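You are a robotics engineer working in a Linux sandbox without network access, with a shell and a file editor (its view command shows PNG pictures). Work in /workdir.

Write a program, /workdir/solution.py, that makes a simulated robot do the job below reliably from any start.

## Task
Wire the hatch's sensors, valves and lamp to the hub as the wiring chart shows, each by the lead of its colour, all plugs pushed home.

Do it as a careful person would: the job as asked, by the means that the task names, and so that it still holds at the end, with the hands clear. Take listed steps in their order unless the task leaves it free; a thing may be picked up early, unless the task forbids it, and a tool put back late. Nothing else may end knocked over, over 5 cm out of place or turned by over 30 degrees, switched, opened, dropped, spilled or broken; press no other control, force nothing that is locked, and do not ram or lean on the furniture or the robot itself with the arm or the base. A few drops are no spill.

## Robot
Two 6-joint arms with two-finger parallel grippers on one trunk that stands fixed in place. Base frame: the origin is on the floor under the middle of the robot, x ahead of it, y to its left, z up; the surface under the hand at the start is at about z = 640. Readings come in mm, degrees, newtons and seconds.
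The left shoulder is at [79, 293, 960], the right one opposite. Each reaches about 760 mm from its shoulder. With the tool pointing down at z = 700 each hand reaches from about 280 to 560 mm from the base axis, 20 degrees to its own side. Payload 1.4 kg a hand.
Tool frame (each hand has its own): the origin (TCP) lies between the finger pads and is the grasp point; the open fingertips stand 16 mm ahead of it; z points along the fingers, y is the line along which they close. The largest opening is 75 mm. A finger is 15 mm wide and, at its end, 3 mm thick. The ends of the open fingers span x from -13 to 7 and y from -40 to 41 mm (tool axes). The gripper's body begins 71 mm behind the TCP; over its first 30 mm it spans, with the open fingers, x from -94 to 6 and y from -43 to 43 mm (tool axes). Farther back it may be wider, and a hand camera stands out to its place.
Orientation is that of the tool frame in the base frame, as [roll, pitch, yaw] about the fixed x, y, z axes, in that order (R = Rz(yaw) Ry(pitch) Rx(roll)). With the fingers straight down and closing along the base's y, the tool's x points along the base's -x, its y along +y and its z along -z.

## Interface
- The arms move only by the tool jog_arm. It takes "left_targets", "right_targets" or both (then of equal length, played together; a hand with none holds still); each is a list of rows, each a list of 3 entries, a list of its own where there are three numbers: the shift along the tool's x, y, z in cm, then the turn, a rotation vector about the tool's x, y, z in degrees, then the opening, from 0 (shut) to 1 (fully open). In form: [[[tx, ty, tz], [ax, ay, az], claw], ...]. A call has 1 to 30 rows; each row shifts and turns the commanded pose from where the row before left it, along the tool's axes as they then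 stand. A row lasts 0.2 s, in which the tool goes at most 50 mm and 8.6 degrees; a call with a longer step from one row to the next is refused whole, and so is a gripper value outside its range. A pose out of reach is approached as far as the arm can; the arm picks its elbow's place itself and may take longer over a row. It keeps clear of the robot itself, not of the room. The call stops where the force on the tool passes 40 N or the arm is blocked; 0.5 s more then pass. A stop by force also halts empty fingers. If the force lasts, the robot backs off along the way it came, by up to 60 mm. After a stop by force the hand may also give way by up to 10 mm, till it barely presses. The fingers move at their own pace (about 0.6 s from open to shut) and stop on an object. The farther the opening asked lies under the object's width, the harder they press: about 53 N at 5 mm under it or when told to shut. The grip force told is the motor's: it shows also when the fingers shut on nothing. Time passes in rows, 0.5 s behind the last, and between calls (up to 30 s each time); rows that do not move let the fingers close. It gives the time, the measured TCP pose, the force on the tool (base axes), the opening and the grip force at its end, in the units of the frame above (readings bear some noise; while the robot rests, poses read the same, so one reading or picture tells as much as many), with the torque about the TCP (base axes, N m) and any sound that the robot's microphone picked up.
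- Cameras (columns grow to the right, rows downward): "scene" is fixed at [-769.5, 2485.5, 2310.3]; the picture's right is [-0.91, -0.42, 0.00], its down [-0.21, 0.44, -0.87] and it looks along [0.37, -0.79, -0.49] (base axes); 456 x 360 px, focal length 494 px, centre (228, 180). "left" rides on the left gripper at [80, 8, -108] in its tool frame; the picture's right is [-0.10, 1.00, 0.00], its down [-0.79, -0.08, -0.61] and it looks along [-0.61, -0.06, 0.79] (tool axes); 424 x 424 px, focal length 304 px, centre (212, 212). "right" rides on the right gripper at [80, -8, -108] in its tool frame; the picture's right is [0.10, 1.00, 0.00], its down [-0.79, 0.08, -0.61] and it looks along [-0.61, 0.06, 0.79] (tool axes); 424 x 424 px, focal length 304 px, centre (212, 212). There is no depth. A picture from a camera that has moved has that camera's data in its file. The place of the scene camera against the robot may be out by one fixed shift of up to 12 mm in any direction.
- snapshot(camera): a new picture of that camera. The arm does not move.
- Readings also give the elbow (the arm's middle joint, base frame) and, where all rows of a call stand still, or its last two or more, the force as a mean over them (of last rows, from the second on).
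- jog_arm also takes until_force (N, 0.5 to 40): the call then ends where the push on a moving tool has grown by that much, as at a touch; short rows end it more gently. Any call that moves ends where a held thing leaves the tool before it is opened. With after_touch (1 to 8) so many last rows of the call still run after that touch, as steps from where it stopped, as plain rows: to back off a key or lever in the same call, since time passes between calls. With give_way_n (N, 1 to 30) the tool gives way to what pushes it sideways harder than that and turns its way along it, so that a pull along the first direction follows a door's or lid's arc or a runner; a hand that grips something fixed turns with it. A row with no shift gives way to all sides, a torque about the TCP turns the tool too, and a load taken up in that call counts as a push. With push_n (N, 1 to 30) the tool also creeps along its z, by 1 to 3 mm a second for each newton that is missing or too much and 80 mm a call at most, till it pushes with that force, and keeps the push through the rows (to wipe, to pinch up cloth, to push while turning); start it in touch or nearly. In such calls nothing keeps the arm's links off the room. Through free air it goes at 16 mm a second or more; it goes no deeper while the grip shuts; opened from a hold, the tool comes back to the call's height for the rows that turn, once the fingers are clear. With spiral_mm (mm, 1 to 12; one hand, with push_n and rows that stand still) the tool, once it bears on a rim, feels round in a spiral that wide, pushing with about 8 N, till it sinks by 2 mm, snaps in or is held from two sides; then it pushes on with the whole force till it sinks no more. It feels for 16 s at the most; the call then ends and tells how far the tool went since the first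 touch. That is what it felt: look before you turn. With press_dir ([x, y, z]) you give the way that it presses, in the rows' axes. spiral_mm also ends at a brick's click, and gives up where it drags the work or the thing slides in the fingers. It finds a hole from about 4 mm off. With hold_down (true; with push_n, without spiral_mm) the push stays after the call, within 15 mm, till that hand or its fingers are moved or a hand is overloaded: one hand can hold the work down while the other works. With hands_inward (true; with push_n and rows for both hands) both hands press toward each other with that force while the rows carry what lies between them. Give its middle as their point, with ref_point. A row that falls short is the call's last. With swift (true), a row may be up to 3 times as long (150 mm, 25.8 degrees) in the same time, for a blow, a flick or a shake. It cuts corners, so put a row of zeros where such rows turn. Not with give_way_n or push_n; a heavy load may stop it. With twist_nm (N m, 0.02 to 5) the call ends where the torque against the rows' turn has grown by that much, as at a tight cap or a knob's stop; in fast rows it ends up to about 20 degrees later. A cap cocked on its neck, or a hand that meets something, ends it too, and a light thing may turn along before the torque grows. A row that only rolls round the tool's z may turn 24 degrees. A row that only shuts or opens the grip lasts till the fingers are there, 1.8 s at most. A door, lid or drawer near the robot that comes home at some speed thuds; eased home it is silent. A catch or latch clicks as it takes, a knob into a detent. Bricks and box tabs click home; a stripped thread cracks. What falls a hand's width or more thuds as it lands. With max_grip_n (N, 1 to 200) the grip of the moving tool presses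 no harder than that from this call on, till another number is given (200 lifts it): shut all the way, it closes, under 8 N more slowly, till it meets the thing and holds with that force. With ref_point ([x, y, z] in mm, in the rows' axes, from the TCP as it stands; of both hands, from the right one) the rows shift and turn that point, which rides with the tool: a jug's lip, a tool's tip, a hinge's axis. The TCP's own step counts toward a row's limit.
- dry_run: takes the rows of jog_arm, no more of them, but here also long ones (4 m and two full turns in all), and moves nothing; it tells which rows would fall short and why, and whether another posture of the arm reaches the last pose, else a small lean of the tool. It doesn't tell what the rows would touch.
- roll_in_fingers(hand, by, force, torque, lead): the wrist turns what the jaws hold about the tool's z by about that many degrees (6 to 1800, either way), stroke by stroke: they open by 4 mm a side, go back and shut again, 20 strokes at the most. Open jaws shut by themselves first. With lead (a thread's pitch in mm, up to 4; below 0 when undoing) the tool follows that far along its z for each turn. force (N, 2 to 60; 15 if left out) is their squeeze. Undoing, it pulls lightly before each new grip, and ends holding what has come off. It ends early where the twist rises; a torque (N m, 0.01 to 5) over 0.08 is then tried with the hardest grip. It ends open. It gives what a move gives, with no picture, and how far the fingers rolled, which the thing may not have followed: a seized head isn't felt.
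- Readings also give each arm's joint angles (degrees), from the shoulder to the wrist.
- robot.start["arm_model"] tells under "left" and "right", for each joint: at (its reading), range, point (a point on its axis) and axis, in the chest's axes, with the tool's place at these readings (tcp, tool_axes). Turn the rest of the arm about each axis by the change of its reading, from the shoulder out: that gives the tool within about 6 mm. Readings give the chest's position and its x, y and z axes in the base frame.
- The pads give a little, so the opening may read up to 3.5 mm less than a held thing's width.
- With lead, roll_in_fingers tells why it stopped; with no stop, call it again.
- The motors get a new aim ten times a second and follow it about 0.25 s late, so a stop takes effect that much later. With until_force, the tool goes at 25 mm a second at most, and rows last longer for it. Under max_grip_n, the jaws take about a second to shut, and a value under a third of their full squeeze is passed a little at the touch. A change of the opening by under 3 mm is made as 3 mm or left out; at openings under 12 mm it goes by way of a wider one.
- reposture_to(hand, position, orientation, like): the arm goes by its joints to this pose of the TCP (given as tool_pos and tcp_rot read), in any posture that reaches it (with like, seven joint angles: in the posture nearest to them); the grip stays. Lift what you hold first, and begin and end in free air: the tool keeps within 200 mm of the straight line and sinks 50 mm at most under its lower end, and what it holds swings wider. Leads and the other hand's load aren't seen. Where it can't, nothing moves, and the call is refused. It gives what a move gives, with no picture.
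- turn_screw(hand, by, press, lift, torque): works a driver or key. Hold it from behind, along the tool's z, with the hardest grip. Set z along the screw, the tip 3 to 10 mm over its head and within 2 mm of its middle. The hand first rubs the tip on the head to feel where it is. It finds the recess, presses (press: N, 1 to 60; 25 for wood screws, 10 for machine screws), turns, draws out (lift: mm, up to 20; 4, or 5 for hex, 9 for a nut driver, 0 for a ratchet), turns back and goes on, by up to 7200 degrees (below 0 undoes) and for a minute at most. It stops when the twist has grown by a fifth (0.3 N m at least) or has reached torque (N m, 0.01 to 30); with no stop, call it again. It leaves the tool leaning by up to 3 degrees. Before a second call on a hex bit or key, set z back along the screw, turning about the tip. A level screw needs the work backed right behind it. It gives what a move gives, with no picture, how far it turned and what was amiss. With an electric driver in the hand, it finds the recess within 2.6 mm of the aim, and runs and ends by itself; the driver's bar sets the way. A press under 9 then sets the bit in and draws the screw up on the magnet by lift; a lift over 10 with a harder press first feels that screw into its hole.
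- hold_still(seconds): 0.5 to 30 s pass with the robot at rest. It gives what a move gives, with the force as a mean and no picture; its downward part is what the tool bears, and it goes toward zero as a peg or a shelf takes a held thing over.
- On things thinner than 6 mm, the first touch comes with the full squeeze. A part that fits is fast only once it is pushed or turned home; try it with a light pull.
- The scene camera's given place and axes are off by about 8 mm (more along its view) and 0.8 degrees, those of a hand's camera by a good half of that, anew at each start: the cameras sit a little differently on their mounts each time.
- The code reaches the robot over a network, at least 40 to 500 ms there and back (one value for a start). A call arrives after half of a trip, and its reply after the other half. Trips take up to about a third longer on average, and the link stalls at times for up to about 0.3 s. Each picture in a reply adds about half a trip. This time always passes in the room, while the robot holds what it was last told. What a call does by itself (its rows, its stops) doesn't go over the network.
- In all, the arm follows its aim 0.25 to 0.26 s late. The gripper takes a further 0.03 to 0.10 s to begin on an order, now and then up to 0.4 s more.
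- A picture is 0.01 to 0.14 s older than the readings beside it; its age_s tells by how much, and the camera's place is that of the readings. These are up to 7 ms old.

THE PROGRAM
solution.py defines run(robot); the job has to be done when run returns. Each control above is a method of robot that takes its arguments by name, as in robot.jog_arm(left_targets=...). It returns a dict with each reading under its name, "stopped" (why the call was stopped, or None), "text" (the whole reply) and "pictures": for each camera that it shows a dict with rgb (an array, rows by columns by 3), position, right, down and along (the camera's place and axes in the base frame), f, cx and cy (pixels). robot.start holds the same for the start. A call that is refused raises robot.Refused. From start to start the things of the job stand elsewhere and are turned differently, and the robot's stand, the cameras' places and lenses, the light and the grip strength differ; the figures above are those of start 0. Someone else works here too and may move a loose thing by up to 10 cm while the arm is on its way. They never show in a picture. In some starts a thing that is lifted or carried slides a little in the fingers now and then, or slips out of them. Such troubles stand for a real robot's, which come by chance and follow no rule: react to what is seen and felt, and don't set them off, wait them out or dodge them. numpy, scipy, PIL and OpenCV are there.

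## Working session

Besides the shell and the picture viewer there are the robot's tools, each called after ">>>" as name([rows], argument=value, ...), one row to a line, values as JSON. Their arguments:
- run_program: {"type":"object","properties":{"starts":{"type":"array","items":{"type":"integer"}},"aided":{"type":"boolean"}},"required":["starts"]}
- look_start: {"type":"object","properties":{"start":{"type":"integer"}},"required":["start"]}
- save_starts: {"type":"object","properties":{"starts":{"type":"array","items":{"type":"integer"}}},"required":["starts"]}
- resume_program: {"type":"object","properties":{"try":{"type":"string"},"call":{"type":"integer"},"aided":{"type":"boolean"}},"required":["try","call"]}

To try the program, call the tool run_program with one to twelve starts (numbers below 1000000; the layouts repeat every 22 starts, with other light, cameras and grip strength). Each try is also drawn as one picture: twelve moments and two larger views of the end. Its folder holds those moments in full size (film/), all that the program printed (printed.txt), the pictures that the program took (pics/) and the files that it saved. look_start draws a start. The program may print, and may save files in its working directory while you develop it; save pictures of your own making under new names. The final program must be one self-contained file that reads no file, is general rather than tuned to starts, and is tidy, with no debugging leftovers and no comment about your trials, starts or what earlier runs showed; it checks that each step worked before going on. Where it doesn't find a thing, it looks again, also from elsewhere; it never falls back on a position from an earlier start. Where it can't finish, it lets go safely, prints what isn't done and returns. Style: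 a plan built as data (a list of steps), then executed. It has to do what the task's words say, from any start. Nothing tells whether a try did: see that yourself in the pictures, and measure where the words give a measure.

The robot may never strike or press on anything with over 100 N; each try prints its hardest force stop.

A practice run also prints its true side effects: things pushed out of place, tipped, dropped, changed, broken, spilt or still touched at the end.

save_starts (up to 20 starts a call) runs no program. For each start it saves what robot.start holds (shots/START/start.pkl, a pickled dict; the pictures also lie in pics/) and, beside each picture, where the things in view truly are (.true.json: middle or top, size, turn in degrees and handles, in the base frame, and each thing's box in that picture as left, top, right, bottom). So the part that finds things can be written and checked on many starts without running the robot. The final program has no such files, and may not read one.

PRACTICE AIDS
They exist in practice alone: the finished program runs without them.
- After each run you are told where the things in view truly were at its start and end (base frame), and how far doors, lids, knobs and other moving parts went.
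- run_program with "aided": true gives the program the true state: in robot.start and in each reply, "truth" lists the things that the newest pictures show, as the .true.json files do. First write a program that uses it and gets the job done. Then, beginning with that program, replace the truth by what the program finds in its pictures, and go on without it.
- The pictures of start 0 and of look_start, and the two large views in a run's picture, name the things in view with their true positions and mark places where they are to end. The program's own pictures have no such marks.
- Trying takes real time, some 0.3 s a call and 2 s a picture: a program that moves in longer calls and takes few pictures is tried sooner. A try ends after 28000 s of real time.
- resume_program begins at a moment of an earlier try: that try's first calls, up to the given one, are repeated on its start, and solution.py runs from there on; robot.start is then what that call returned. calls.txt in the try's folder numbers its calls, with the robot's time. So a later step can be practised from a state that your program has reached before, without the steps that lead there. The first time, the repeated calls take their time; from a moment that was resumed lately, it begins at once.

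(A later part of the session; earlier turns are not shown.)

```bash
cd /workdir && ls && ls runs && cat build.sh && cat src/a_head.py && cat src/b_vision.py
```

```text
__pycache__
build.sh
dev
pics
runs
shots
solution.py
src
start0
002_start1
003_start1
003_start11
003_start12
003_start8
004_start1
004_start8
005_start1
005_start8
006_start1
006_start8
007_start1
007_start5
007_start8
007_start9
#!/bin/sh
# usage: build.sh last_part
cd /workdir; cat src/a_head.py src/b_vision.py src/c_arm.py "$@" > solution.py; python -m py_compile solution.py
"""Wire the hatch's sensors, valves and lamp to the hub as the wiring chart shows.

All work is done in the plate frame: origin in the middle of the plate's top, x towards the row of
devices, y to the left, z up; millimetres and degrees. The arms' readings are too rough for the job,
so every picture is matched to a model of the plate, which tells where the hand truly is and
calibrates the arm. A plug's frame lies in the tip of its pin, with x pointing the way it goes in.
"""
import copy
import itertools
from collections import namedtuple

import cv2
import numpy as np
from numpy.linalg import inv, norm
from scipy.ndimage import gaussian_filter1d
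from scipy.optimize import linear_sum_assignment
from scipy.spatial.transform import Rotation

# ---------------------------------------------------------------- what the parts are like

PLATE_HALF = np.array([169.8, 335.0])
PLATE_HEIGHT = 648.0
PLATE_COLOUR = (186, 167, 123)
RING_X, FACE_X, HOME_X, BACK_X = 105.1, 106.4, 114.0, 158.3
SOCKET_Z, RING_OUTER, RING_INNER = 33.5, 9.7, 4.9
DEVICES = {"door sensor": 285.0, "rack sensor": 220.0, "gate sensor": 155.0,
           "bolt valve": -155.0, "gate valve": -220.0, "signal lamp": -285.0}
PORTS = {f"hub port {n}": 34.0 * (3.5 - n) for n in range(1, 7)}
SOCKETS = {**DEVICES, **PORTS}
DEVICE_HALF, DEVICE_TOP, HUB_HALF, HUB_TOP = 24.4, 56.7, 107.4, 68.7

# Lengths along a plug, from the tip of its pin.
PIN_END, COLLAR_END, BODY_END, BOOT_END = 8.0, 17.1, 38.5, 50.0
PLUG_RADIUS, BOOT_RADII = 6.2, (3.6, 2.4)
LEAD_LENGTH = 450.0

# Colours as multiples of the plate's colour.
COLOURS = {"yellow": (1.22, 1.18, 0.37), "orange": (1.21, 0.70, 0.37), "red": (0.95, 0.33, 0.34),
           "purple": (0.70, 0.46, 1.20), "blue": (0.35, 0.57, 1.26), "green": (0.33, 0.76, 0.53)}
METAL_COLOUR = (0.85, 0.92, 1.12)

# A finger's outline in the tool frame, y counted from its pad: front edge, tip, back edge.
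FINGER = np.array([[-46.89, 1.89, -32.94], [-9.11, -0.13, 12.14], [3.38, 0.35, 14.95],
                   [4.73, 2.67, 14.28], [5.10, 7.42, -13.17], [9.27, 21.60, -57.39]])
FULL_OPENING = 75.0
MOST_ROWS = 30


import os, time, pickle, traceback  #D
DBG = []  #D
np.set_printoptions(precision=1, suppress=True, linewidth=250, floatmode="fixed")  #D
T0 = time.time()  #D
def note(*a):  #D
    with open("log.txt", "a") as f: print("%4.0f" % (time.time() - T0), *["%.2f" % x if isinstance(x, (float, np.floating)) else "[" + " ".join("%.1f" % v for v in x.ravel()) + "]" if isinstance(x, np.ndarray) else x for x in a], file=f)  #D
def show(picture, *items):  #D
    a = getattr(picture, "canvas", None)  #D
    if a is None: a = picture.canvas = cv2.resize(np.ascontiguousarray((picture.rgb * PLATE_COLOUR).clip(0, 255).astype(np.uint8)[::-1, ::-1, ::-1]), None, fx=2, fy=2, interpolation=cv2.INTER_CUBIC)  #D
    for uv, col in items:  #D
        for u in uv:  #D
            if np.all(np.abs(u) < 2000): cv2.circle(a, tuple(int(x) for x in np.round(((424 - u) * 2 - 0.5) * 16)), 12, col, -1, cv2.LINE_AA, 4)  #D
    os.makedirs("ov", exist_ok=True); cv2.imwrite("ov/%03d.jpg" % picture.number, a, [1, 92])  #D
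def show_plug(picture, colour, pose):  #D
    v = picture.view @ pose; show(picture, (picture.project(v, plug_outline(inv(v)[:3, 3], colour).points), (255, 255, 0)))  #D
def eul(T): return np.r_[T[:3, 3], Rotation.from_matrix(T[:3, :3]).as_euler("xyz", degrees=True)]  #D
COUNT = [0, 0]  #D
class Trouble(Exception):
    """A step did not work out."""


# ---------------------------------------------------------------- geometry

def unit(v):
    return v / np.maximum(norm(v, axis=-1, keepdims=True), 1e-9)


def twist(d):
    """The pose(s) for shift and rotation vector d = (x, y, z, rx, ry, rz)."""
    d = np.asarray(d, float)
    pose = np.zeros(d.shape[:-1] + (4, 4))
    turn = Rotation.from_rotvec(d[..., 3:].reshape(-1, 3), degrees=True).as_matrix()
    pose[..., :3, :3] = turn.reshape(d.shape[:-1] + (3, 3))
    pose[..., :3, 3] = d[..., :3]
    pose[..., 3, 3] = 1
    return pose


def untwist(pose):
    turn = Rotation.from_matrix(pose[..., :3, :3].reshape(-1, 3, 3)).as_rotvec(degrees=True)
    return np.concatenate([pose[..., :3, 3], turn.reshape(pose.shape[:-2] + (3,))], axis=-1)


def frame(x=0.0, y=0.0, z=0.0, roll=0.0, pitch=0.0, yaw=0.0):
    pose = np.eye(4)
    pose[:3, :3] = Rotation.from_euler("xyz", [roll, pitch, yaw], degrees=True).as_matrix()
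    pose[:3, 3] = x, y, z
    return pose


def frame_of_axes(position, axes):
    pose = frame(*position)
    pose[:3, :3] = Rotation.from_matrix(np.transpose(axes)).as_matrix()
    return pose


def hand_at(x, y, z, yaw=0.0, tilt=0.0):
    """A tool pose whose fingers point down, then are swung forward by tilt and round by yaw."""
    return frame(x, y, z, pitch=180 - tilt, yaw=yaw)


def carry(pose, points):
    """Points (n, 3) taken through one pose or a stack of poses."""
    return np.asarray(points) @ np.swapaxes(pose[..., :3, :3], -1, -2) + pose[..., None, :3, 3]


def heading(plug):
    return np.degrees(np.arctan2(plug[1, 0], plug[0, 0]))


def spread(*sigmas):
    return np.diag(np.square(sigmas).astype(float))


def socket_pose(name):
    """The pose of a plug that is home in this socket."""
    return frame(HOME_X, SOCKETS[name], SOCKET_Z)


def middle(plug):
    """The middle of a plug's body."""
    return plug[:3, 3] - plug[:3, 0] * (COLLAR_END + BODY_END) / 2


def plug_doubt(*sigmas):
    """The covariance of a plug's pose, from the spread of the middle of its body."""
    lever = np.eye(6)
    lever[1, 5], lever[2, 4] = np.radians([1, -1]) * (COLLAR_END + BODY_END) / 2
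    return lever @ spread(*sigmas) @ lever.T


def lying_doubt(shift, turn):
    return plug_doubt(shift, shift, 0.05, 0.01, 0.1, turn)


# ---------------------------------------------------------------- pictures and outlines

CHANNELS = {name: 2 * unit(np.subtract(colour, np.mean(colour))) for name, colour in COLOURS.items()}
CHANNELS["light"] = np.array([0.35, 0.55, 0.10])


def tint(rgb):
    """A colour without its brightness."""
    logs = np.log(np.add(rgb, 0.05))
    return logs - logs.mean(-1, keepdims=True)


class Picture:
    """A hand camera's picture, with colours scaled so that the plate is white."""

    def __init__(self, shot, plate_colour):
        self.rgb = np.asarray(shot["rgb"], np.float32) / np.float32(plate_colour)
        self.focal = shot["f"]
        self.centre = np.array([shot["cx"], shot["cy"]])
        self.size = np.array(self.rgb.shape[1::-1])
        self.free = np.ones(self.rgb.shape[:2], np.uint8)
        self.view = None
        self.slopes, self.likenesses = {}, {}

    def channel(self, name):
        return self.rgb @ np.float32(CHANNELS[name])

    def likeness(self, name):
        """How much (0 to 1) each pixel has the colour of a lead, or that of metal."""
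        if name not in self.likenesses:
            tints = tint(cv2.GaussianBlur(self.rgb, (0, 0), 0.7))
            if name == "metal":
                amount = 1 - norm(tints - tint(METAL_COLOUR), axis=2) / norm(tint(METAL_COLOUR))
            else:
                nearest = (tints @ unit(tint(list(COLOURS.values()))).T).argmax(2) == list(COLOURS).index(name)
                amount = nearest * (tints @ tint(COLOURS[name])) / norm(tint(COLOURS[name])) ** 2
            self.likenesses[name] = np.float32(np.clip((amount - 0.25) / 0.35, 0, 1) * self.free)
        return self.likenesses[name]

    def slope(self, name, blur):
        """The direction in which a channel falls, of length 1 at clear edges, with a rim of zeros."""
        if (name, blur) not in self.slopes:
            slope = -blur * np.dstack(np.gradient(cv2.GaussianBlur(self.channel(name), (0, 0), blur))[::-1])
            slope *= self.free[..., None] / np.sqrt((slope ** 2).sum(2, keepdims=True) + 0.05 ** 2)
            self.slopes[name, blur] = np.pad(slope, ((1, 1), (1, 1), (0, 0)))
        return self.slopes[name, blur]

    def project(self, view, points):
        """Pixels of points; view takes them to the camera's frame."""
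        seen = carry(view, points)
        return seen[..., :2] / np.maximum(seen[..., 2:], 1.0) * self.focal + self.centre

    def rays(self, pixels):
        return unit(np.c_[(pixels - self.centre) / self.focal, np.ones(len(pixels))])

    def without(self, view, hulls):
        """A copy in which the convex hulls of these sets of points count as covered."""
        rest = copy.copy(self)
        rest.free, rest.slopes, rest.likenesses = self.free.copy(), {}, {}
        for points in hulls:
            if carry(view, points)[:, 2].min() > 1:
                hull = cv2.convexHull(self.project(view, points).clip(-5000, 5000).astype(np.int32))
                cv2.fillConvexPoly(rest.free, hull, 0)
                cv2.polylines(rest.free, [hull], True, 0, 5)
        return rest

    def shows(self, pixels):
        cell = np.clip(pixels, 0, self.size - 1).astype(int)
        inside = np.all((pixels > 3) & (pixels < self.size - 3), axis=-1)
        return inside & (self.free[cell[..., 1], cell[..., 0]] > 0)


def camera_pose(shot):
    return frame_of_axes(shot["position"], [shot["right"], shot["down"], shot["along"]])


def sample(image, pixels):
    """Values of an image at a grid (rows, columns, 2) of pixels."""
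    return cv2.remap(image, np.float32(pixels - 0.5), None, cv2.INTER_LINEAR, borderMode=cv2.BORDER_REPLICATE)


def peaks(image, least, apart, most):
    """Columns and rows of the highest local maxima."""
    rows, columns = np.nonzero((image >= cv2.dilate(image, np.ones((apart, apart)))) & (image > least))
    return np.c_[columns, rows][np.argsort(-image[rows, columns])[:most]]


class Outline:
    """Points on the edges of a thing, each with the edge's course and the side on which a channel falls."""

    def __init__(self):
        self.points = self.courses = self.falls = np.zeros((0, 3))
        self.channels = np.zeros(0, str)

    def add(self, points, courses, falls, channel):
        self.points = np.r_[self.points, points]
        self.courses = np.r_[self.courses, np.broadcast_to(courses, points.shape)]
        self.falls = np.r_[self.falls, np.broadcast_to(falls, points.shape)]
        self.channels = np.r_[self.channels, [channel] * len(points)]

    def line(self, start, end, fall, count, channel="light"):
        self.add(np.linspace(start, end, 2 * count + 1)[1::2], unit(np.subtract(end, start)), fall, channel)

    def arc(self, centre, radius, spokes, falls, channel="light"):
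        """Points of a circle round the x axis."""
        self.add(centre + radius * spokes, np.cross([1, 0, 0], spokes), falls, channel)

    def seen(self, picture, view):
        """Pixels of the points, and the edges' normals there."""
        pixels = picture.project(view, self.points)
        normals = unit(picture.project(view, self.points + 0.1 * self.courses) - pixels)[:, ::-1] * [1, -1]
        falls = picture.project(view, self.points + 0.1 * self.falls) - pixels
        return pixels, normals * np.sign((falls * normals).sum(1, keepdims=True))


def spokes_at(angles):
    angles = np.radians(angles)
    return np.c_[np.zeros(len(angles)), np.cos(angles), np.sin(angles)]


def plate_outline(eye):
    outline = Outline()
    spokes = spokes_at(np.arange(0, 360, 22.5))
    for y in SOCKETS.values():
        outline.arc([RING_X, y, SOCKET_Z], RING_OUTER, spokes, spokes)
        outline.arc([RING_X, y, SOCKET_Z], RING_INNER, spokes[::2], -spokes[::2])
    dark_boxes = [(y, DEVICE_HALF, DEVICE_TOP) for name, y in DEVICES.items() if "sensor" in name]
    for y, half, top in dark_boxes + [(0, HUB_HALF, HUB_TOP)]:
        outline.line([FACE_X, y - half, 0], [FACE_X, y + half, 0], [0, 0, 1], round(half / 5))
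        if eye[2] > top + 10:
            outline.line([BACK_X, y - half, top], [BACK_X, y + half, top], [0, 0, -1], round(half / 5))
        for side in (1, -1):
            edge = y + side * half
            if (eye[1] - edge) * side < 0:
                outline.line([FACE_X, edge, 0], [FACE_X, edge, top], [0, -side, 0], 6)
                outline.line([FACE_X, edge, top], [BACK_X, edge, top], [0, -side, 0], 4)
    for name, y in DEVICES.items():
        if "sensor" not in name:
            outline.line([FACE_X, y - DEVICE_HALF, 0], [FACE_X, y + DEVICE_HALF, 0], [0, 0, -1], 5, "blue")
    near, half = -PLATE_HALF[0], PLATE_HALF[1]
    outline.line([near, -half, 0], [near, half, 0], [-1, 0, 0], 30, "red")
    for side in (1, -1):
        outline.line([near, side * half, 0], [FACE_X, side * half, 0], [0, side, 0], 20, "red")
    return outline


def finger_corners(corners, opening):
    return [(corners + [0, opening / 2, 0]) * [1, side, 1] for side in (1, -1)]


def gripper_hulls(opening):
    bar = [[x, y, z] for x, z in ((9, -57), (-30, -110)) for y in (90, -90)]
    return finger_corners(np.r_[FINGER, [[-70, 0, -60], [9, 22, -64]]], opening) + [bar]


def fingers_outline(eye, opening):
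    outline = Outline()
    for side, corners in zip((1, -1), finger_corners(FINGER, opening)):
        for start, end, count in zip(corners, corners[1:], (14, 6, 4, 10, 8)):
            outline.line(start, end, side * unit(np.cross(start - eye, end - start)), count)
    return outline


def plug_outline(eye, colour):
    outline = Outline()
    facing = np.degrees(np.arctan2(eye[2], eye[1]))
    back = np.array([-1.0, 0, 0])
    for start, end, radii, count in ((COLLAR_END + 1, BODY_END - 1, (PLUG_RADIUS, PLUG_RADIUS), 8),
                                     (BODY_END + 5, BOOT_END, (np.mean(BOOT_RADII) + 0.2, BOOT_RADII[1]), 3)):
        grazing = np.degrees(np.arccos(min(radii[0] / norm(eye[1:]), 1)))
        for spoke in spokes_at([facing - grazing, facing + grazing]):
            outline.line(start * back + radii[0] * spoke, end * back + radii[1] * spoke, spoke, count, colour)
    outline.arc(COLLAR_END * back, PLUG_RADIUS, spokes_at(facing + np.linspace(-50, 50, 10)), -back, colour)
    shoulders = facing + 180 * (eye[0] < -BODY_END) + np.array([-72, -61, -50, -40, 40, 50, 61, 72])
    outline.arc(BODY_END * back, PLUG_RADIUS - 0.4, spokes_at(shoulders), back, colour)
    return outline


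def plug_hull(pose):
    rim = PLUG_RADIUS * spokes_at(np.arange(0, 360, 30))
    return carry(pose, np.r_[rim - [PIN_END, 0, 0], rim - [BODY_END, 0, 0], rim / 2 - [BOOT_END, 0, 0]])


# ---------------------------------------------------------------- matching outlines to pictures

Match = namedtuple("Match", "step information share count")
EDGE_NOISE = 0.8


def find_edges(picture, channels, pixels, normals, reach):
    """For each point: how far along its normal the edge lies, and how clear it is (0 to 1)."""
    along = np.arange(-reach - 2, reach + 2.01, 0.5)
    profiles = np.zeros((len(pixels), len(along)))
    for name in set(channels):
        image, chosen = picture.channel(name), channels == name
        for aside in (-1, 0, 1):
            middles = pixels[chosen] + aside * normals[chosen, ::-1] * [1, -1]
            profiles[chosen] += sample(image, middles[:, None] + along[:, None] * normals[chosen, None]) / 3
    fall = -2 * gaussian_filter1d(profiles, 1.6, axis=1, order=1, mode="nearest")
    crest = (fall[:, 1:-1] >= fall[:, :-2]) & (fall[:, 1:-1] > fall[:, 2:]) & (np.abs(along[1:-1]) <= reach)
    score = crest * np.sqrt(fall[:, 1:-1].clip(0)) * np.exp(-0.5 * (along[1:-1] / reach) ** 2)
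    best = score.argmax(1) + 1
    before, top, after = (fall[np.arange(len(best)), best + k] for k in (-1, 0, 1))
    offsets = along[best] + 0.25 * np.clip((before - after) / np.minimum(before - 2 * top + after, -1e-9), -1, 1)
    return offsets, (score.max(1) > 0) * np.clip((top - 0.015) / 0.04, 0, 1)


def rate_views(picture, outline, views, blur):
    """How well the outline fits the picture under each of many similar views."""
    pixels, normals = outline.seen(picture, views[0])
    near = np.all((pixels > -60) & (pixels < picture.size + 60), axis=1)
    scores = np.zeros(len(views))
    for name in set(outline.channels[near]):
        chosen = near & (outline.channels == name)
        slope = picture.slope(name, blur)
        cells = np.clip(picture.project(views, outline.points[chosen]) + 1, 0, picture.size + 1).astype(int)
        agreement = np.einsum("vpk,pk->vp", slope[cells[..., 1], cells[..., 0]], normals[chosen])
        scores += (agreement * np.abs(agreement)).sum(1)
    return scores


def match(picture, outline_from, view_for, doubt):
    """Find the step (six numbers, with covariance doubt) for which view_for(step) lays an outline on the picture.

    Also gives the information that the edges hold on the step, and the share of them that was found.
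    """
    def outline_at(step):
        views = view_for(step + np.r_[np.zeros((1, 6)), 0.01 * np.eye(6)])
        outline = outline_from(inv(views[0])[:3, 3])
        pixels, normals = outline.seen(picture, views[0])
        slopes = ((picture.project(views[1:], outline.points) - pixels) * normals).sum(2).T / 0.01
        return outline, pixels, normals, slopes, picture.shows(pixels)

    step, prior = np.zeros(6), inv(doubt)
    outline, _, _, slopes, shown = outline_at(step)
    if shown.sum() < 6:
        return Match(step, np.zeros((6, 6)), 0.0, 0)
    scatter = np.percentile(np.sqrt(((slopes[shown] @ doubt) * slopes[shown]).sum(1)), 80)
    dice, parents, scale = np.random.default_rng(0), step[None], 1.3
    while scatter * scale > 1.5:
        count = int(np.clip(150 * scatter * scale, 400, 3000))
        trials = np.resize(parents, (count, 6)) + scale * dice.multivariate_normal(np.zeros(6), doubt, count)
        trials = np.r_[parents, trials]
        scores = rate_views(picture, outline, view_for(trials), np.clip(scatter * scale / 5, 1.2, 3.5))
        parents = trials[np.argsort(0.1 * ((trials @ prior) * trials).sum(1) - scores)[:8]]
        scale *= 0.4
    step = parents[0]
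    for reach in (5, 3, 2, 2):
        outline, pixels, normals, slopes, shown = outline_at(step)
        offsets, clear = find_edges(picture, outline.channels, pixels, normals, reach)
        change = np.zeros(6)
        for _ in range(4):
            misfit = offsets - slopes @ change
            weights = shown * clear / (1 + (misfit / (0.3 * reach)) ** 2) / EDGE_NOISE ** 2
            information = (slopes.T * weights) @ slopes
            change = np.linalg.solve(information + prior, (slopes.T * weights) @ offsets - prior @ step)
        step = step + change
    found = shown & (clear > 0.1) & (np.abs(misfit) < 1.2)
    return Match(step, information, found.sum() / max(shown.sum(), 6), shown.sum())


def find_rings(picture):
    """Pixels of things that look like a socket's ring, seen from above."""
    light = picture.channel("light")
    likeness = np.zeros_like(light)
    for radius, squash in itertools.product((5, 6, 7.2, 8.6, 10.4), (0.65, 0.85)):
        half = int(1.4 * radius)
        down, across = np.mgrid[-half:half + 1, -half:half + 1]
        distance = np.hypot(across, down / squash) / radius
        ring = cv2.GaussianBlur(np.float32(np.select([distance < 0.45, distance < 1], [0, 1], 0.35)), (0, 0), 0.9)
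        found = cv2.matchTemplate(light, ring, cv2.TM_CCOEFF_NORMED)
        likeness = np.maximum(likeness, np.pad(found, half))
    return peaks(likeness * picture.free, 0.45, 11, 14) + 0.5


def find_plate(picture, camera):
    """The view of the plate, from pairs of rings and the camera's rough pose in the base frame; or None."""
    rays = picture.rays(find_rings(picture)) @ camera[:3, :3].T
    rays = rays[rays[:, 2] < -0.2]
    spots = rays * (PLATE_HEIGHT + SOCKET_Z - camera[2, 3]) / rays[:, 2:]
    row = sorted(SOCKETS.values())
    outline = plate_outline(np.array([-150.0, 0, 400]))
    guesses = []
    for (right, left), (right_y, left_y) in itertools.product(itertools.permutations(spots, 2), zip(row, row[1:])):
        if abs((left - right)[0]) > 0.4 * (left - right)[1] or not 0.78 < norm(left - right) / (left_y - right_y) < 1.28:
            continue
        views = []
        for rise, pitch in itertools.product((0, -0.05, 0.05, -0.1, 0.1), (0, -3, 3, -6, 6, -9, 9)):
            between = left * (1 + rise * norm(left - right) / norm(left)) - right
            y_axis = unit(between)
            x_axis = unit(np.cross(y_axis, [0, 0, 1]))
            ring = frame_of_axes(camera[:3, 3] + right * (left_y - right_y) / norm(between),
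                                 [x_axis, y_axis, np.cross(x_axis, y_axis)])
            views.append(inv(camera) @ ring @ frame(pitch=pitch) @ frame(-RING_X, -right_y, -SOCKET_Z))
        scores = rate_views(picture, outline, np.array(views), 2.0)
        guesses.append((scores.max(), views[scores.argmax()]))
    best_score, best_view = 100.0, None
    for _, view in sorted(guesses, key=lambda guess: -guess[0])[:8]:
        def view_for(step):
            return view @ frame(x=FACE_X) @ twist(step) @ frame(x=-FACE_X)
        found = match(picture, plate_outline, view_for, spread(4, 4, 4, 2, 3, 2))
        view = view_for(found.step)
        score = rate_views(picture, plate_outline(inv(view)[:3, 3]), view[None], 1.2)[0]
        if score > best_score and found.share > 0.75:
            best_score, best_view = score, view
    return best_view


def rate_plugs(picture, colour, poses):
    """How much the colours in the picture look like a plug (about 1 at best) at each of these poses."""
    def mean(image, lengths, widths):
        points = [tips - length * axes + width * across for length in lengths for width in widths]
        pixels = picture.project(picture.view, np.stack(points, axis=1))
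        return (sample(image, pixels) * picture.shows(pixels)).mean(1)

    tips, axes = poses[:, :3, 3], poses[:, :3, 0]
    across = unit(np.cross(axes, tips - inv(picture.view)[:3, 3]))
    coloured, metal = picture.likeness(colour), picture.likeness("metal")
    return (0.8 * mean(coloured, (20, 24, 28, 32, 36), (-4.8, -3, 3, 4.8)) + 0.2 * mean(coloured, (42, 46, 50), (0,))
            + 0.2 * mean(metal, (9, 12), (-3, 0, 3)) + 0.5 * mean(1 - coloured, (2, 6, 10, 13), (-4, 0, 4))
            + 0.5 * mean(1 - coloured, (16, 22, 28, 34, 44, 50), (-9.5, 9.5)) - 1.2)


def match_plug(picture, colour, pose, doubt):
    """A plug's pose refined from the picture, and the share of its outline that is seen there."""
    found = match(picture, lambda eye: plug_outline(eye, colour), lambda step: picture.view @ pose @ twist(step), doubt)
    return pose @ twist(found.step), found.share


def find_plugs(picture, colour):
    """Poses of the plugs of this colour that lie about, the likeliest first."""
    eye = inv(picture.view)
    mask = cv2.morphologyEx(np.uint8(picture.likeness(colour) > 0.5), cv2.MORPH_CLOSE, np.ones((3, 3)))
    thickness = cv2.GaussianBlur(cv2.distanceTransform(mask, cv2.DIST_L2, 5), (0, 0), 1.5)
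    spots = peaks(thickness, 1.5, 11, 200)
    rays = picture.rays(spots + 0.5) @ eye[:3, :3].T
    ranges = (PLUG_RADIUS - eye[2, 3]) / np.minimum(rays[:, 2], -0.05)
    radii = thickness[spots[:, 1], spots[:, 0]] * ranges / picture.focal
    shifts = [[x, y, 0, 0, 0, yaw] for x in range(-6, 7, 3) for y in range(-6, 7, 3) for yaw in range(-180, 180, 10)]
    trials = twist(shifts) @ frame(x=(COLLAR_END + BODY_END) / 2)
    plugs = []
    for place, radius in zip(eye[:3, 3] + ranges[:, None] * rays, radii):
        if 2.6 < radius < 10 and place[0] < FACE_X and np.all(np.abs(place[:2]) < PLATE_HALF + 150):
            poses = frame(*place) @ trials
            scores = rate_plugs(picture, colour, poses)
            if scores.max() > 0.4:
                pose, share = match_plug(picture, colour, poses[scores.argmax()], lying_doubt(2.5, 7))
                plugs.append((share * rate_plugs(picture, colour, pose[None])[0], pose))
    plugs.sort(key=lambda plug: -plug[0])
    DBG[:] = plugs  #D
    return [pose for n, (score, pose) in enumerate(plugs)
            if score > 0.45 and all(norm(middle(pose) - middle(other)) > 12 for _, other in plugs[:n])]
```

```bash
cd /workdir && cat src/c_arm.py
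```

```text
# ---------------------------------------------------------------- the arms

class Arm:
    """One arm: its kinematics, their calibration against the plate, its camera and its moves."""

    # How far off the model may be: six joint offsets, the sag of four joints, the plate's pose, the tool's seat.
    FIX_SPREAD = np.array([1, 1, 1, 6, 2, 3, 2, 2, 3, 3, 150, 150, 15, 0.3, 0.3, 10, 2, 2, 2, 0.6, 0.6, 0.6])
    PLAY = spread(0.8, 0.9, 0.8, 0.2, 0.2, 0.2)
    STRAIN = spread(4, 2, 4, 0.5, 0.8, 0.5)
    EASY_POSTURE = np.array([20.0, 40, 110, 0, 90, 0])
    # Degrees by which each joint gives under one newton metre.
    SOFTNESS = np.array([0.2, 0.2, 0.18, 5.0, 5.0, 5.0])

    def __init__(self, robot, side, arms, filled):
        self.robot, self.side, self.arms, self.filled = robot, side, arms, filled
        self.sign = 1 if side == "left" else -1
        model = robot.start["arm_model"][side]
        moving = np.any(model["axis"], axis=1)
        chest = frame_of_axes(robot.start["chest position"], robot.start["chest axes"])
        self.zero, self.limits = np.array(model["at"])[moving], np.array(model["range"])[moving]
        self.pivots = carry(chest, model["point"])[moving]
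        self.axes = unit(np.array(model["axis"])[moving]) @ chest[:3, :3].T
        self.tool_at_zero = chest @ frame_of_axes(model["tcp"], model["tool_axes"])
        self.joints = self.zero
        self.read(robot.start)
        self.aim, self.claw = self.joints, FULL_OPENING
        self.plate, self.plate_colour = None, np.array(PLATE_COLOUR, float)
        self.fix, self.fix_doubt = np.zeros(len(self.FIX_SPREAD)), np.eye(len(self.FIX_SPREAD))
        self.sightings, self.misfit = [], np.eye(4)
        self.mount = self.told_mount = inv(self.told_pose) @ camera_pose(robot.start["pictures"][side])
        self.mount_doubt = spread(2.5, 2.5, 7, 0.5, 0.5, 0.5)
        self.mount_readings = []
        self.held = None

    # kinematics

    def chain(self, joints):
        """Tool poses in the base frame for joint angles (..., 6), and their Jacobians."""
        turns = twist(np.concatenate([np.zeros(joints.shape + (3,)), (joints - self.zero)[..., None] * self.axes], -1))
        turns[..., :3, 3] = self.pivots - np.einsum("...ij,...j->...i", turns[..., :3, :3], self.pivots)
        pose, pivots, axes = np.eye(4), [], []
        for n in range(6):
            pose = pose @ turns[..., n, :, :]
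            pivots.append(pose[..., :3, :3] @ self.pivots[n] + pose[..., :3, 3])
            axes.append(pose[..., :3, :3] @ self.axes[n])
        pose = pose @ self.tool_at_zero
        columns = [np.concatenate([np.radians(np.cross(axis, pose[..., :3, 3] - pivot)), axis], -1)
                   for pivot, axis in zip(pivots, axes)]
        return pose, np.stack(columns, -1)

    def model(self, joints, fix):
        """Where the tool truly is in the plate frame, by a calibration."""
        offsets, sag, plate, seat = np.split(fix * self.FIX_SPREAD, [6, 10, 16], axis=-1)
        bent = joints + offsets
        bent[..., 1:5] += sag * np.degrees(self.chain(joints)[1][..., 2, 1:5]) / 1000
        return twist(plate) @ inv(self.plate) @ self.chain(bent)[0] @ twist(seat)

    def tool_at(self, joints):
        return self.model(joints, self.fix) @ self.misfit

    @property
    def pose(self):
        return self.tool_at(self.joints)

    def solve(self, targets, joints, pose_at):
        """Joint angles that bring pose_at to the targets; NaN where there are none."""
        joints = np.broadcast_to(joints, targets.shape[:-2] + (6,))
        for _ in range(25):
            pose, jacobian = self.chain(joints)
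            miss = untwist(inv(pose_at(joints)) @ targets)
            if np.abs(miss).max() < 0.005:
                break
            miss = (miss.reshape(miss.shape[:-1] + (2, 3)) @ np.swapaxes(pose[..., :3, :3], -1, -2)).reshape(miss.shape)
            change = np.linalg.solve(jacobian + 1e-6 * np.eye(6), miss[..., None])[..., 0]
            joints = joints + change / np.maximum(1, np.abs(change).max(-1, keepdims=True) / 25)
        return np.where(np.abs(miss).max(-1, keepdims=True) < 0.1, (joints + 180) % 360 - 180, np.nan)

    def joints_for(self, poses):
        return self.solve(poses, self.EASY_POSTURE, self.tool_at)

    def joints_for_told(self, poses, near):
        return self.solve(poses, near, lambda joints: self.chain(joints)[0])

    def leeway(self, joints):
        """Degrees to the nearest joint limit, or to an elbow too straight to steer with."""
        room = np.minimum(joints - self.limits[:, 0] - [0, 0, 25, 0, 15, 0], self.limits[:, 1] - joints - [0, 0, 0, 0, 15, 0])
        return np.nan_to_num(room.min(-1), nan=-90)

    # readings and moves

    def read(self, reply):
        self.told_pose = frame(*reply[f"{self.side}_tool_pos"], *reply[f"{self.side}_tcp_rot"])
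        self.joints = self.joints_for_told(self.told_pose, np.delete(reply[f"{self.side}_joint angles"], 2))
        self.opening = reply[f"{self.side}_gripper_width"]
        self.force = np.array(reply.get(f"{self.side}_mean force", reply[f"{self.side}_ft_force"]))
        self.heard = reply.get("heard", "")
        if reply["stopped"]:
            self.aim = self.joints

    def route(self, goals, pace, turn_pace=8):
        """Aims, row by row: the tool runs straight from goal to goal and turns as the joints would turn it."""
        aims = [self.chain(self.aim)[0]]
        for start, goal in zip([self.aim, *goals], goals):
            trace = self.chain(np.linspace(start, goal, 11))[0]
            turn = 10 * norm(untwist(inv(trace[:-1]) @ trace[1:])[:, 3:], axis=1).max()
            count = int(max(norm(trace[-1, :3, 3] - trace[0, :3, 3]) / pace, turn / turn_pace)) + 1
            leg = self.chain(np.linspace(start, goal, count + 1))[0]
            leg[:, :3, 3] = np.linspace(leg[0, :3, 3], leg[-1, :3, 3], count + 1)
            aims += list(leg[1:])
        return np.array(aims)

    def rows(self, aims):
        return [[list(step[:3] / 10), list(step[3:]), self.claw / FULL_OPENING]
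                for step in untwist(inv(aims[:-1]) @ aims[1:])]

    def drive(self, goals, pace=40, rest=2):
        """Go through these joint angles. Gives the reason if the move ends early."""
        aims = self.route(goals, pace)
        rows = self.rows(np.concatenate([aims] + [aims[-1:]] * rest))
        for first in range(0, len(rows), MOST_ROWS):
            reply = self.robot.jog_arm(**{f"{self.side}_targets": rows[first:first + MOST_ROWS]})
            for arm in self.arms:
                arm.read(reply)
            COUNT[1] += 1; note("   jog", COUNT[1], self.side, len(rows), "t", reply["time_s"], "at", eul(self.pose @ frame(pitch=180)), "q", self.joints, "lag", 10 * (goals[-1] - self.joints), "F", self.force, "w", self.opening, reply[self.side + "_grasp_force"], reply["stopped"] or "", {k: v for k, v in reply.items() if not k.startswith(("left_", "right_", "chest", "head", "left joints", "right joints", "stops so")) and k not in ("stopped", "text", "time_s", "pictures", "truth", "arm_model")} or "")  #D
            if reply["stopped"] or "out of reach" in reply["text"]:
                self.aim = self.joints
                return reply["stopped"] or "out of reach"
        self.aim = goals[-1]
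        return None

    def go(self, *goals, **options):
        reason = self.drive(goals, **options)
        if reason:
            raise Trouble(f"the {self.side} arm stopped: {reason}")

    def goals_for(self, *poses):
        goals = self.joints_for(np.array(poses))
        if self.leeway(goals).min() < -8:
            raise Trouble(f"the {self.side} arm cannot reach that far")
        return goals

    def move(self, *poses, fine=False, **options):
        """Take the tool through these poses. A fine move allows for the way that the joints trail their aim."""
        self.go(*self.goals_for(*poses) + fine * (self.aim - self.joints), **options)

    def can_follow(self, *poses):
        """Whether the tool can go through these poses without the robot being in its own way."""
        goals = self.joints_for(np.array(poses))
        if self.leeway(goals).min() < -8:
            return False
        rows = self.rows(self.route(goals, 150, 30))[:MOST_ROWS]
        text = self.robot.dry_run(**{f"{self.side}_targets": rows})["text"]
        COUNT[1] += 1  #D
        if "short" in text: note("dry", self.side, text[:200])  #D
        return "short" not in text

    def steered(self, joints, place):
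        """These joint angles, changed in shoulder and elbow alone, so that the held plug's tip gets to a place.

        The wrist sticks too much for small corrections.
        """
        for _ in range(3):
            tips = (self.tool_at(joints + 0.01 * np.eye(4, 6, -1)) @ self.held)[:, :3, 3]
            joints = joints + np.r_[np.linalg.solve((tips[1:] - tips[0]).T / 0.01, place - tips[0]), 0, 0, 0]
        return joints

    def lead_for(self, joints, force):
        """How far the aim has to lie beyond these joint angles for the held plug to press along x with this force."""
        pose, jacobian = self.chain(joints)
        push = force * (pose @ inv(self.tool_at(joints)))[:3, 0]
        lever = pose[:3, :3] @ self.held[:3, 3]
        return self.SOFTNESS * (jacobian.T @ np.r_[np.degrees(push), np.cross(lever, push)]) / 1000

    def grip(self, opening):
        self.claw = opening
        self.drive([self.aim], rest=1)

    # pictures

    def snap(self):
        reply = self.robot.snapshot(camera=self.side)
        shot = reply["pictures"][self.side]
        self.truth = reply.get("truth")  #D
        self.mount_readings.append(untwist(inv(self.told_pose @ self.told_mount) @ camera_pose(shot)))
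        mount = self.told_mount @ twist(np.median(self.mount_readings, axis=0))
        self.joints = self.joints_for_told(camera_pose(shot) @ inv(mount), self.joints)
        picture = Picture(shot, self.plate_colour)
        COUNT[0] += 1; COUNT[1] += 1; picture.number = COUNT[0]  #D
        return picture

    def check_mount(self, picture):
        """Refine where the camera sits, from the fingers' outline."""
        found = match(picture, lambda eye: fingers_outline(eye, self.opening),
                      lambda step: inv(self.mount @ twist(step)), self.mount_doubt)
        if found.share > 0.5:
            self.mount = self.mount @ twist(found.step)
            self.mount_doubt = inv(inv(self.mount_doubt) + found.information / 4)
        note("mount", self.side, found.step, found.share, untwist(inv(self.told_mount) @ self.mount))  #D

    def look(self, at_fingers=False, strained=False):
        """Take a picture and learn from it where the hand is. A strained arm is bent and unfit to be calibrated."""
        picture = self.snap()
        if at_fingers:
            self.check_mount(picture)
        in_hand = [] if self.held is None else [plug_hull(self.held)]
        clear = picture.without(inv(self.mount), gripper_hulls(self.opening) + in_hand)
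        if strained:
            self.match_plate(clear, self.model(self.joints, self.fix), self.STRAIN, learn=False)
        elif self.plate is None or not self.match_plate(clear, self.model(self.joints, self.fix), self.doubt()):
            self.seek_plate(clear)
        picture.view = inv(self.pose @ self.mount)
        pixels = clear.project(picture.view, [[x, y, 0] for x in range(-160, 90, 10) for y in range(-320, 321, 10)])
        if clear.shows(pixels).sum() > 150:
            white = np.median(sample(picture.rgb, pixels[None, clear.shows(pixels)])[0], axis=0)
            picture.rgb, self.plate_colour = picture.rgb / white, self.plate_colour * white
        uv = picture.project(picture.view, plate_outline(inv(picture.view)[:3, 3]).points); show(picture, (uv[clear.shows(uv)], (0, 0, 255)), (picture.project(inv(self.mount), fingers_outline(self.mount[:3, 3], self.opening).points), (0, 255, 0)))  #D
        pickle.dump(dict(side=self.side, view=picture.view, mount=self.mount, joints=self.joints, aim=self.aim, opening=self.opening, held=self.held, colour=self.plate_colour, filled=dict(self.filled), force=self.force, truth=self.truth, f=picture.focal), open("ov/%03d.pkl" % picture.number, "wb"))  #D
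        return picture

    def fix_slopes(self, joints):
        """The model's poses, and how they change (in the tool frame) with each number of the calibration."""
        fixes = self.fix + 1e-3 * np.r_[np.zeros((1, len(self.fix))), np.eye(len(self.fix))]
        poses = self.model(joints[..., None, :], fixes)
        return poses[..., 0, :, :], np.swapaxes(untwist(inv(poses[..., :1, :, :]) @ poses[..., 1:, :, :]), -1, -2) / 1e-3

    def doubt(self):
        slopes = self.fix_slopes(self.joints)[1]
        return 1.5 * slopes @ self.fix_doubt @ slopes.T + self.PLAY

    def match_plate(self, picture, guess, doubt, learn=True):
        """Calibrate the arm from the plate's outline near a guess of the tool's pose. False if it is not there."""
        picture = picture.without(inv(guess @ self.mount), [plug_hull(socket_pose(name)) for name in self.filled])
        found = match(picture, plate_outline, lambda step: inv(guess @ twist(step) @ self.mount), doubt)
        note("  pic", picture.number, self.side, "step", found.step, "share", found.share, "n", found.count)  #D
        if found.share < 0.55:
            return found.count < 60
        pose = guess @ twist(found.step)
        if learn:
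            weight = found.information @ inv(np.eye(6) + self.PLAY @ found.information)
            self.sightings.append((self.joints, pose @ self.mount, weight))
            self.calibrate()
        self.misfit = inv(self.model(self.joints, self.fix)) @ pose
        return True

    def seek_plate(self, picture):
        """Look for the plate anywhere in the picture, and begin the calibration anew."""
        view = find_plate(picture, self.told_pose @ self.mount)
        note("seek plate", view is not None)  #D
        if view is None:
            raise Trouble("the plate is not in sight")
        plate = self.told_pose @ self.mount @ view
        self.plate = frame(*plate[:2, 3], PLATE_HEIGHT, yaw=heading(plate))
        self.sightings, self.fix = [], 0 * self.fix
        self.match_plate(picture, inv(self.mount @ view), spread(2, 2, 2, 0.3, 0.3, 0.3))

    def calibrate(self):
        joints, cameras, weights = map(np.array, zip(*self.sightings))
        for _ in range(3):
            poses, slopes = self.fix_slopes(joints)
            misses = untwist(inv(poses) @ cameras @ inv(self.mount))
            trust = 1 / (1 + np.einsum("ni,nij,nj->n", misses, weights, misses) / 30)
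            trust[-1] = 1
            pull = np.einsum("n,nia,nij->naj", trust, slopes, weights)
            self.fix_doubt = inv(np.eye(len(self.fix)) + np.einsum("naj,njb->ab", pull, slopes))
            self.fix = self.fix + self.fix_doubt @ (np.einsum("naj,nj->a", pull, misses) - self.fix)
```

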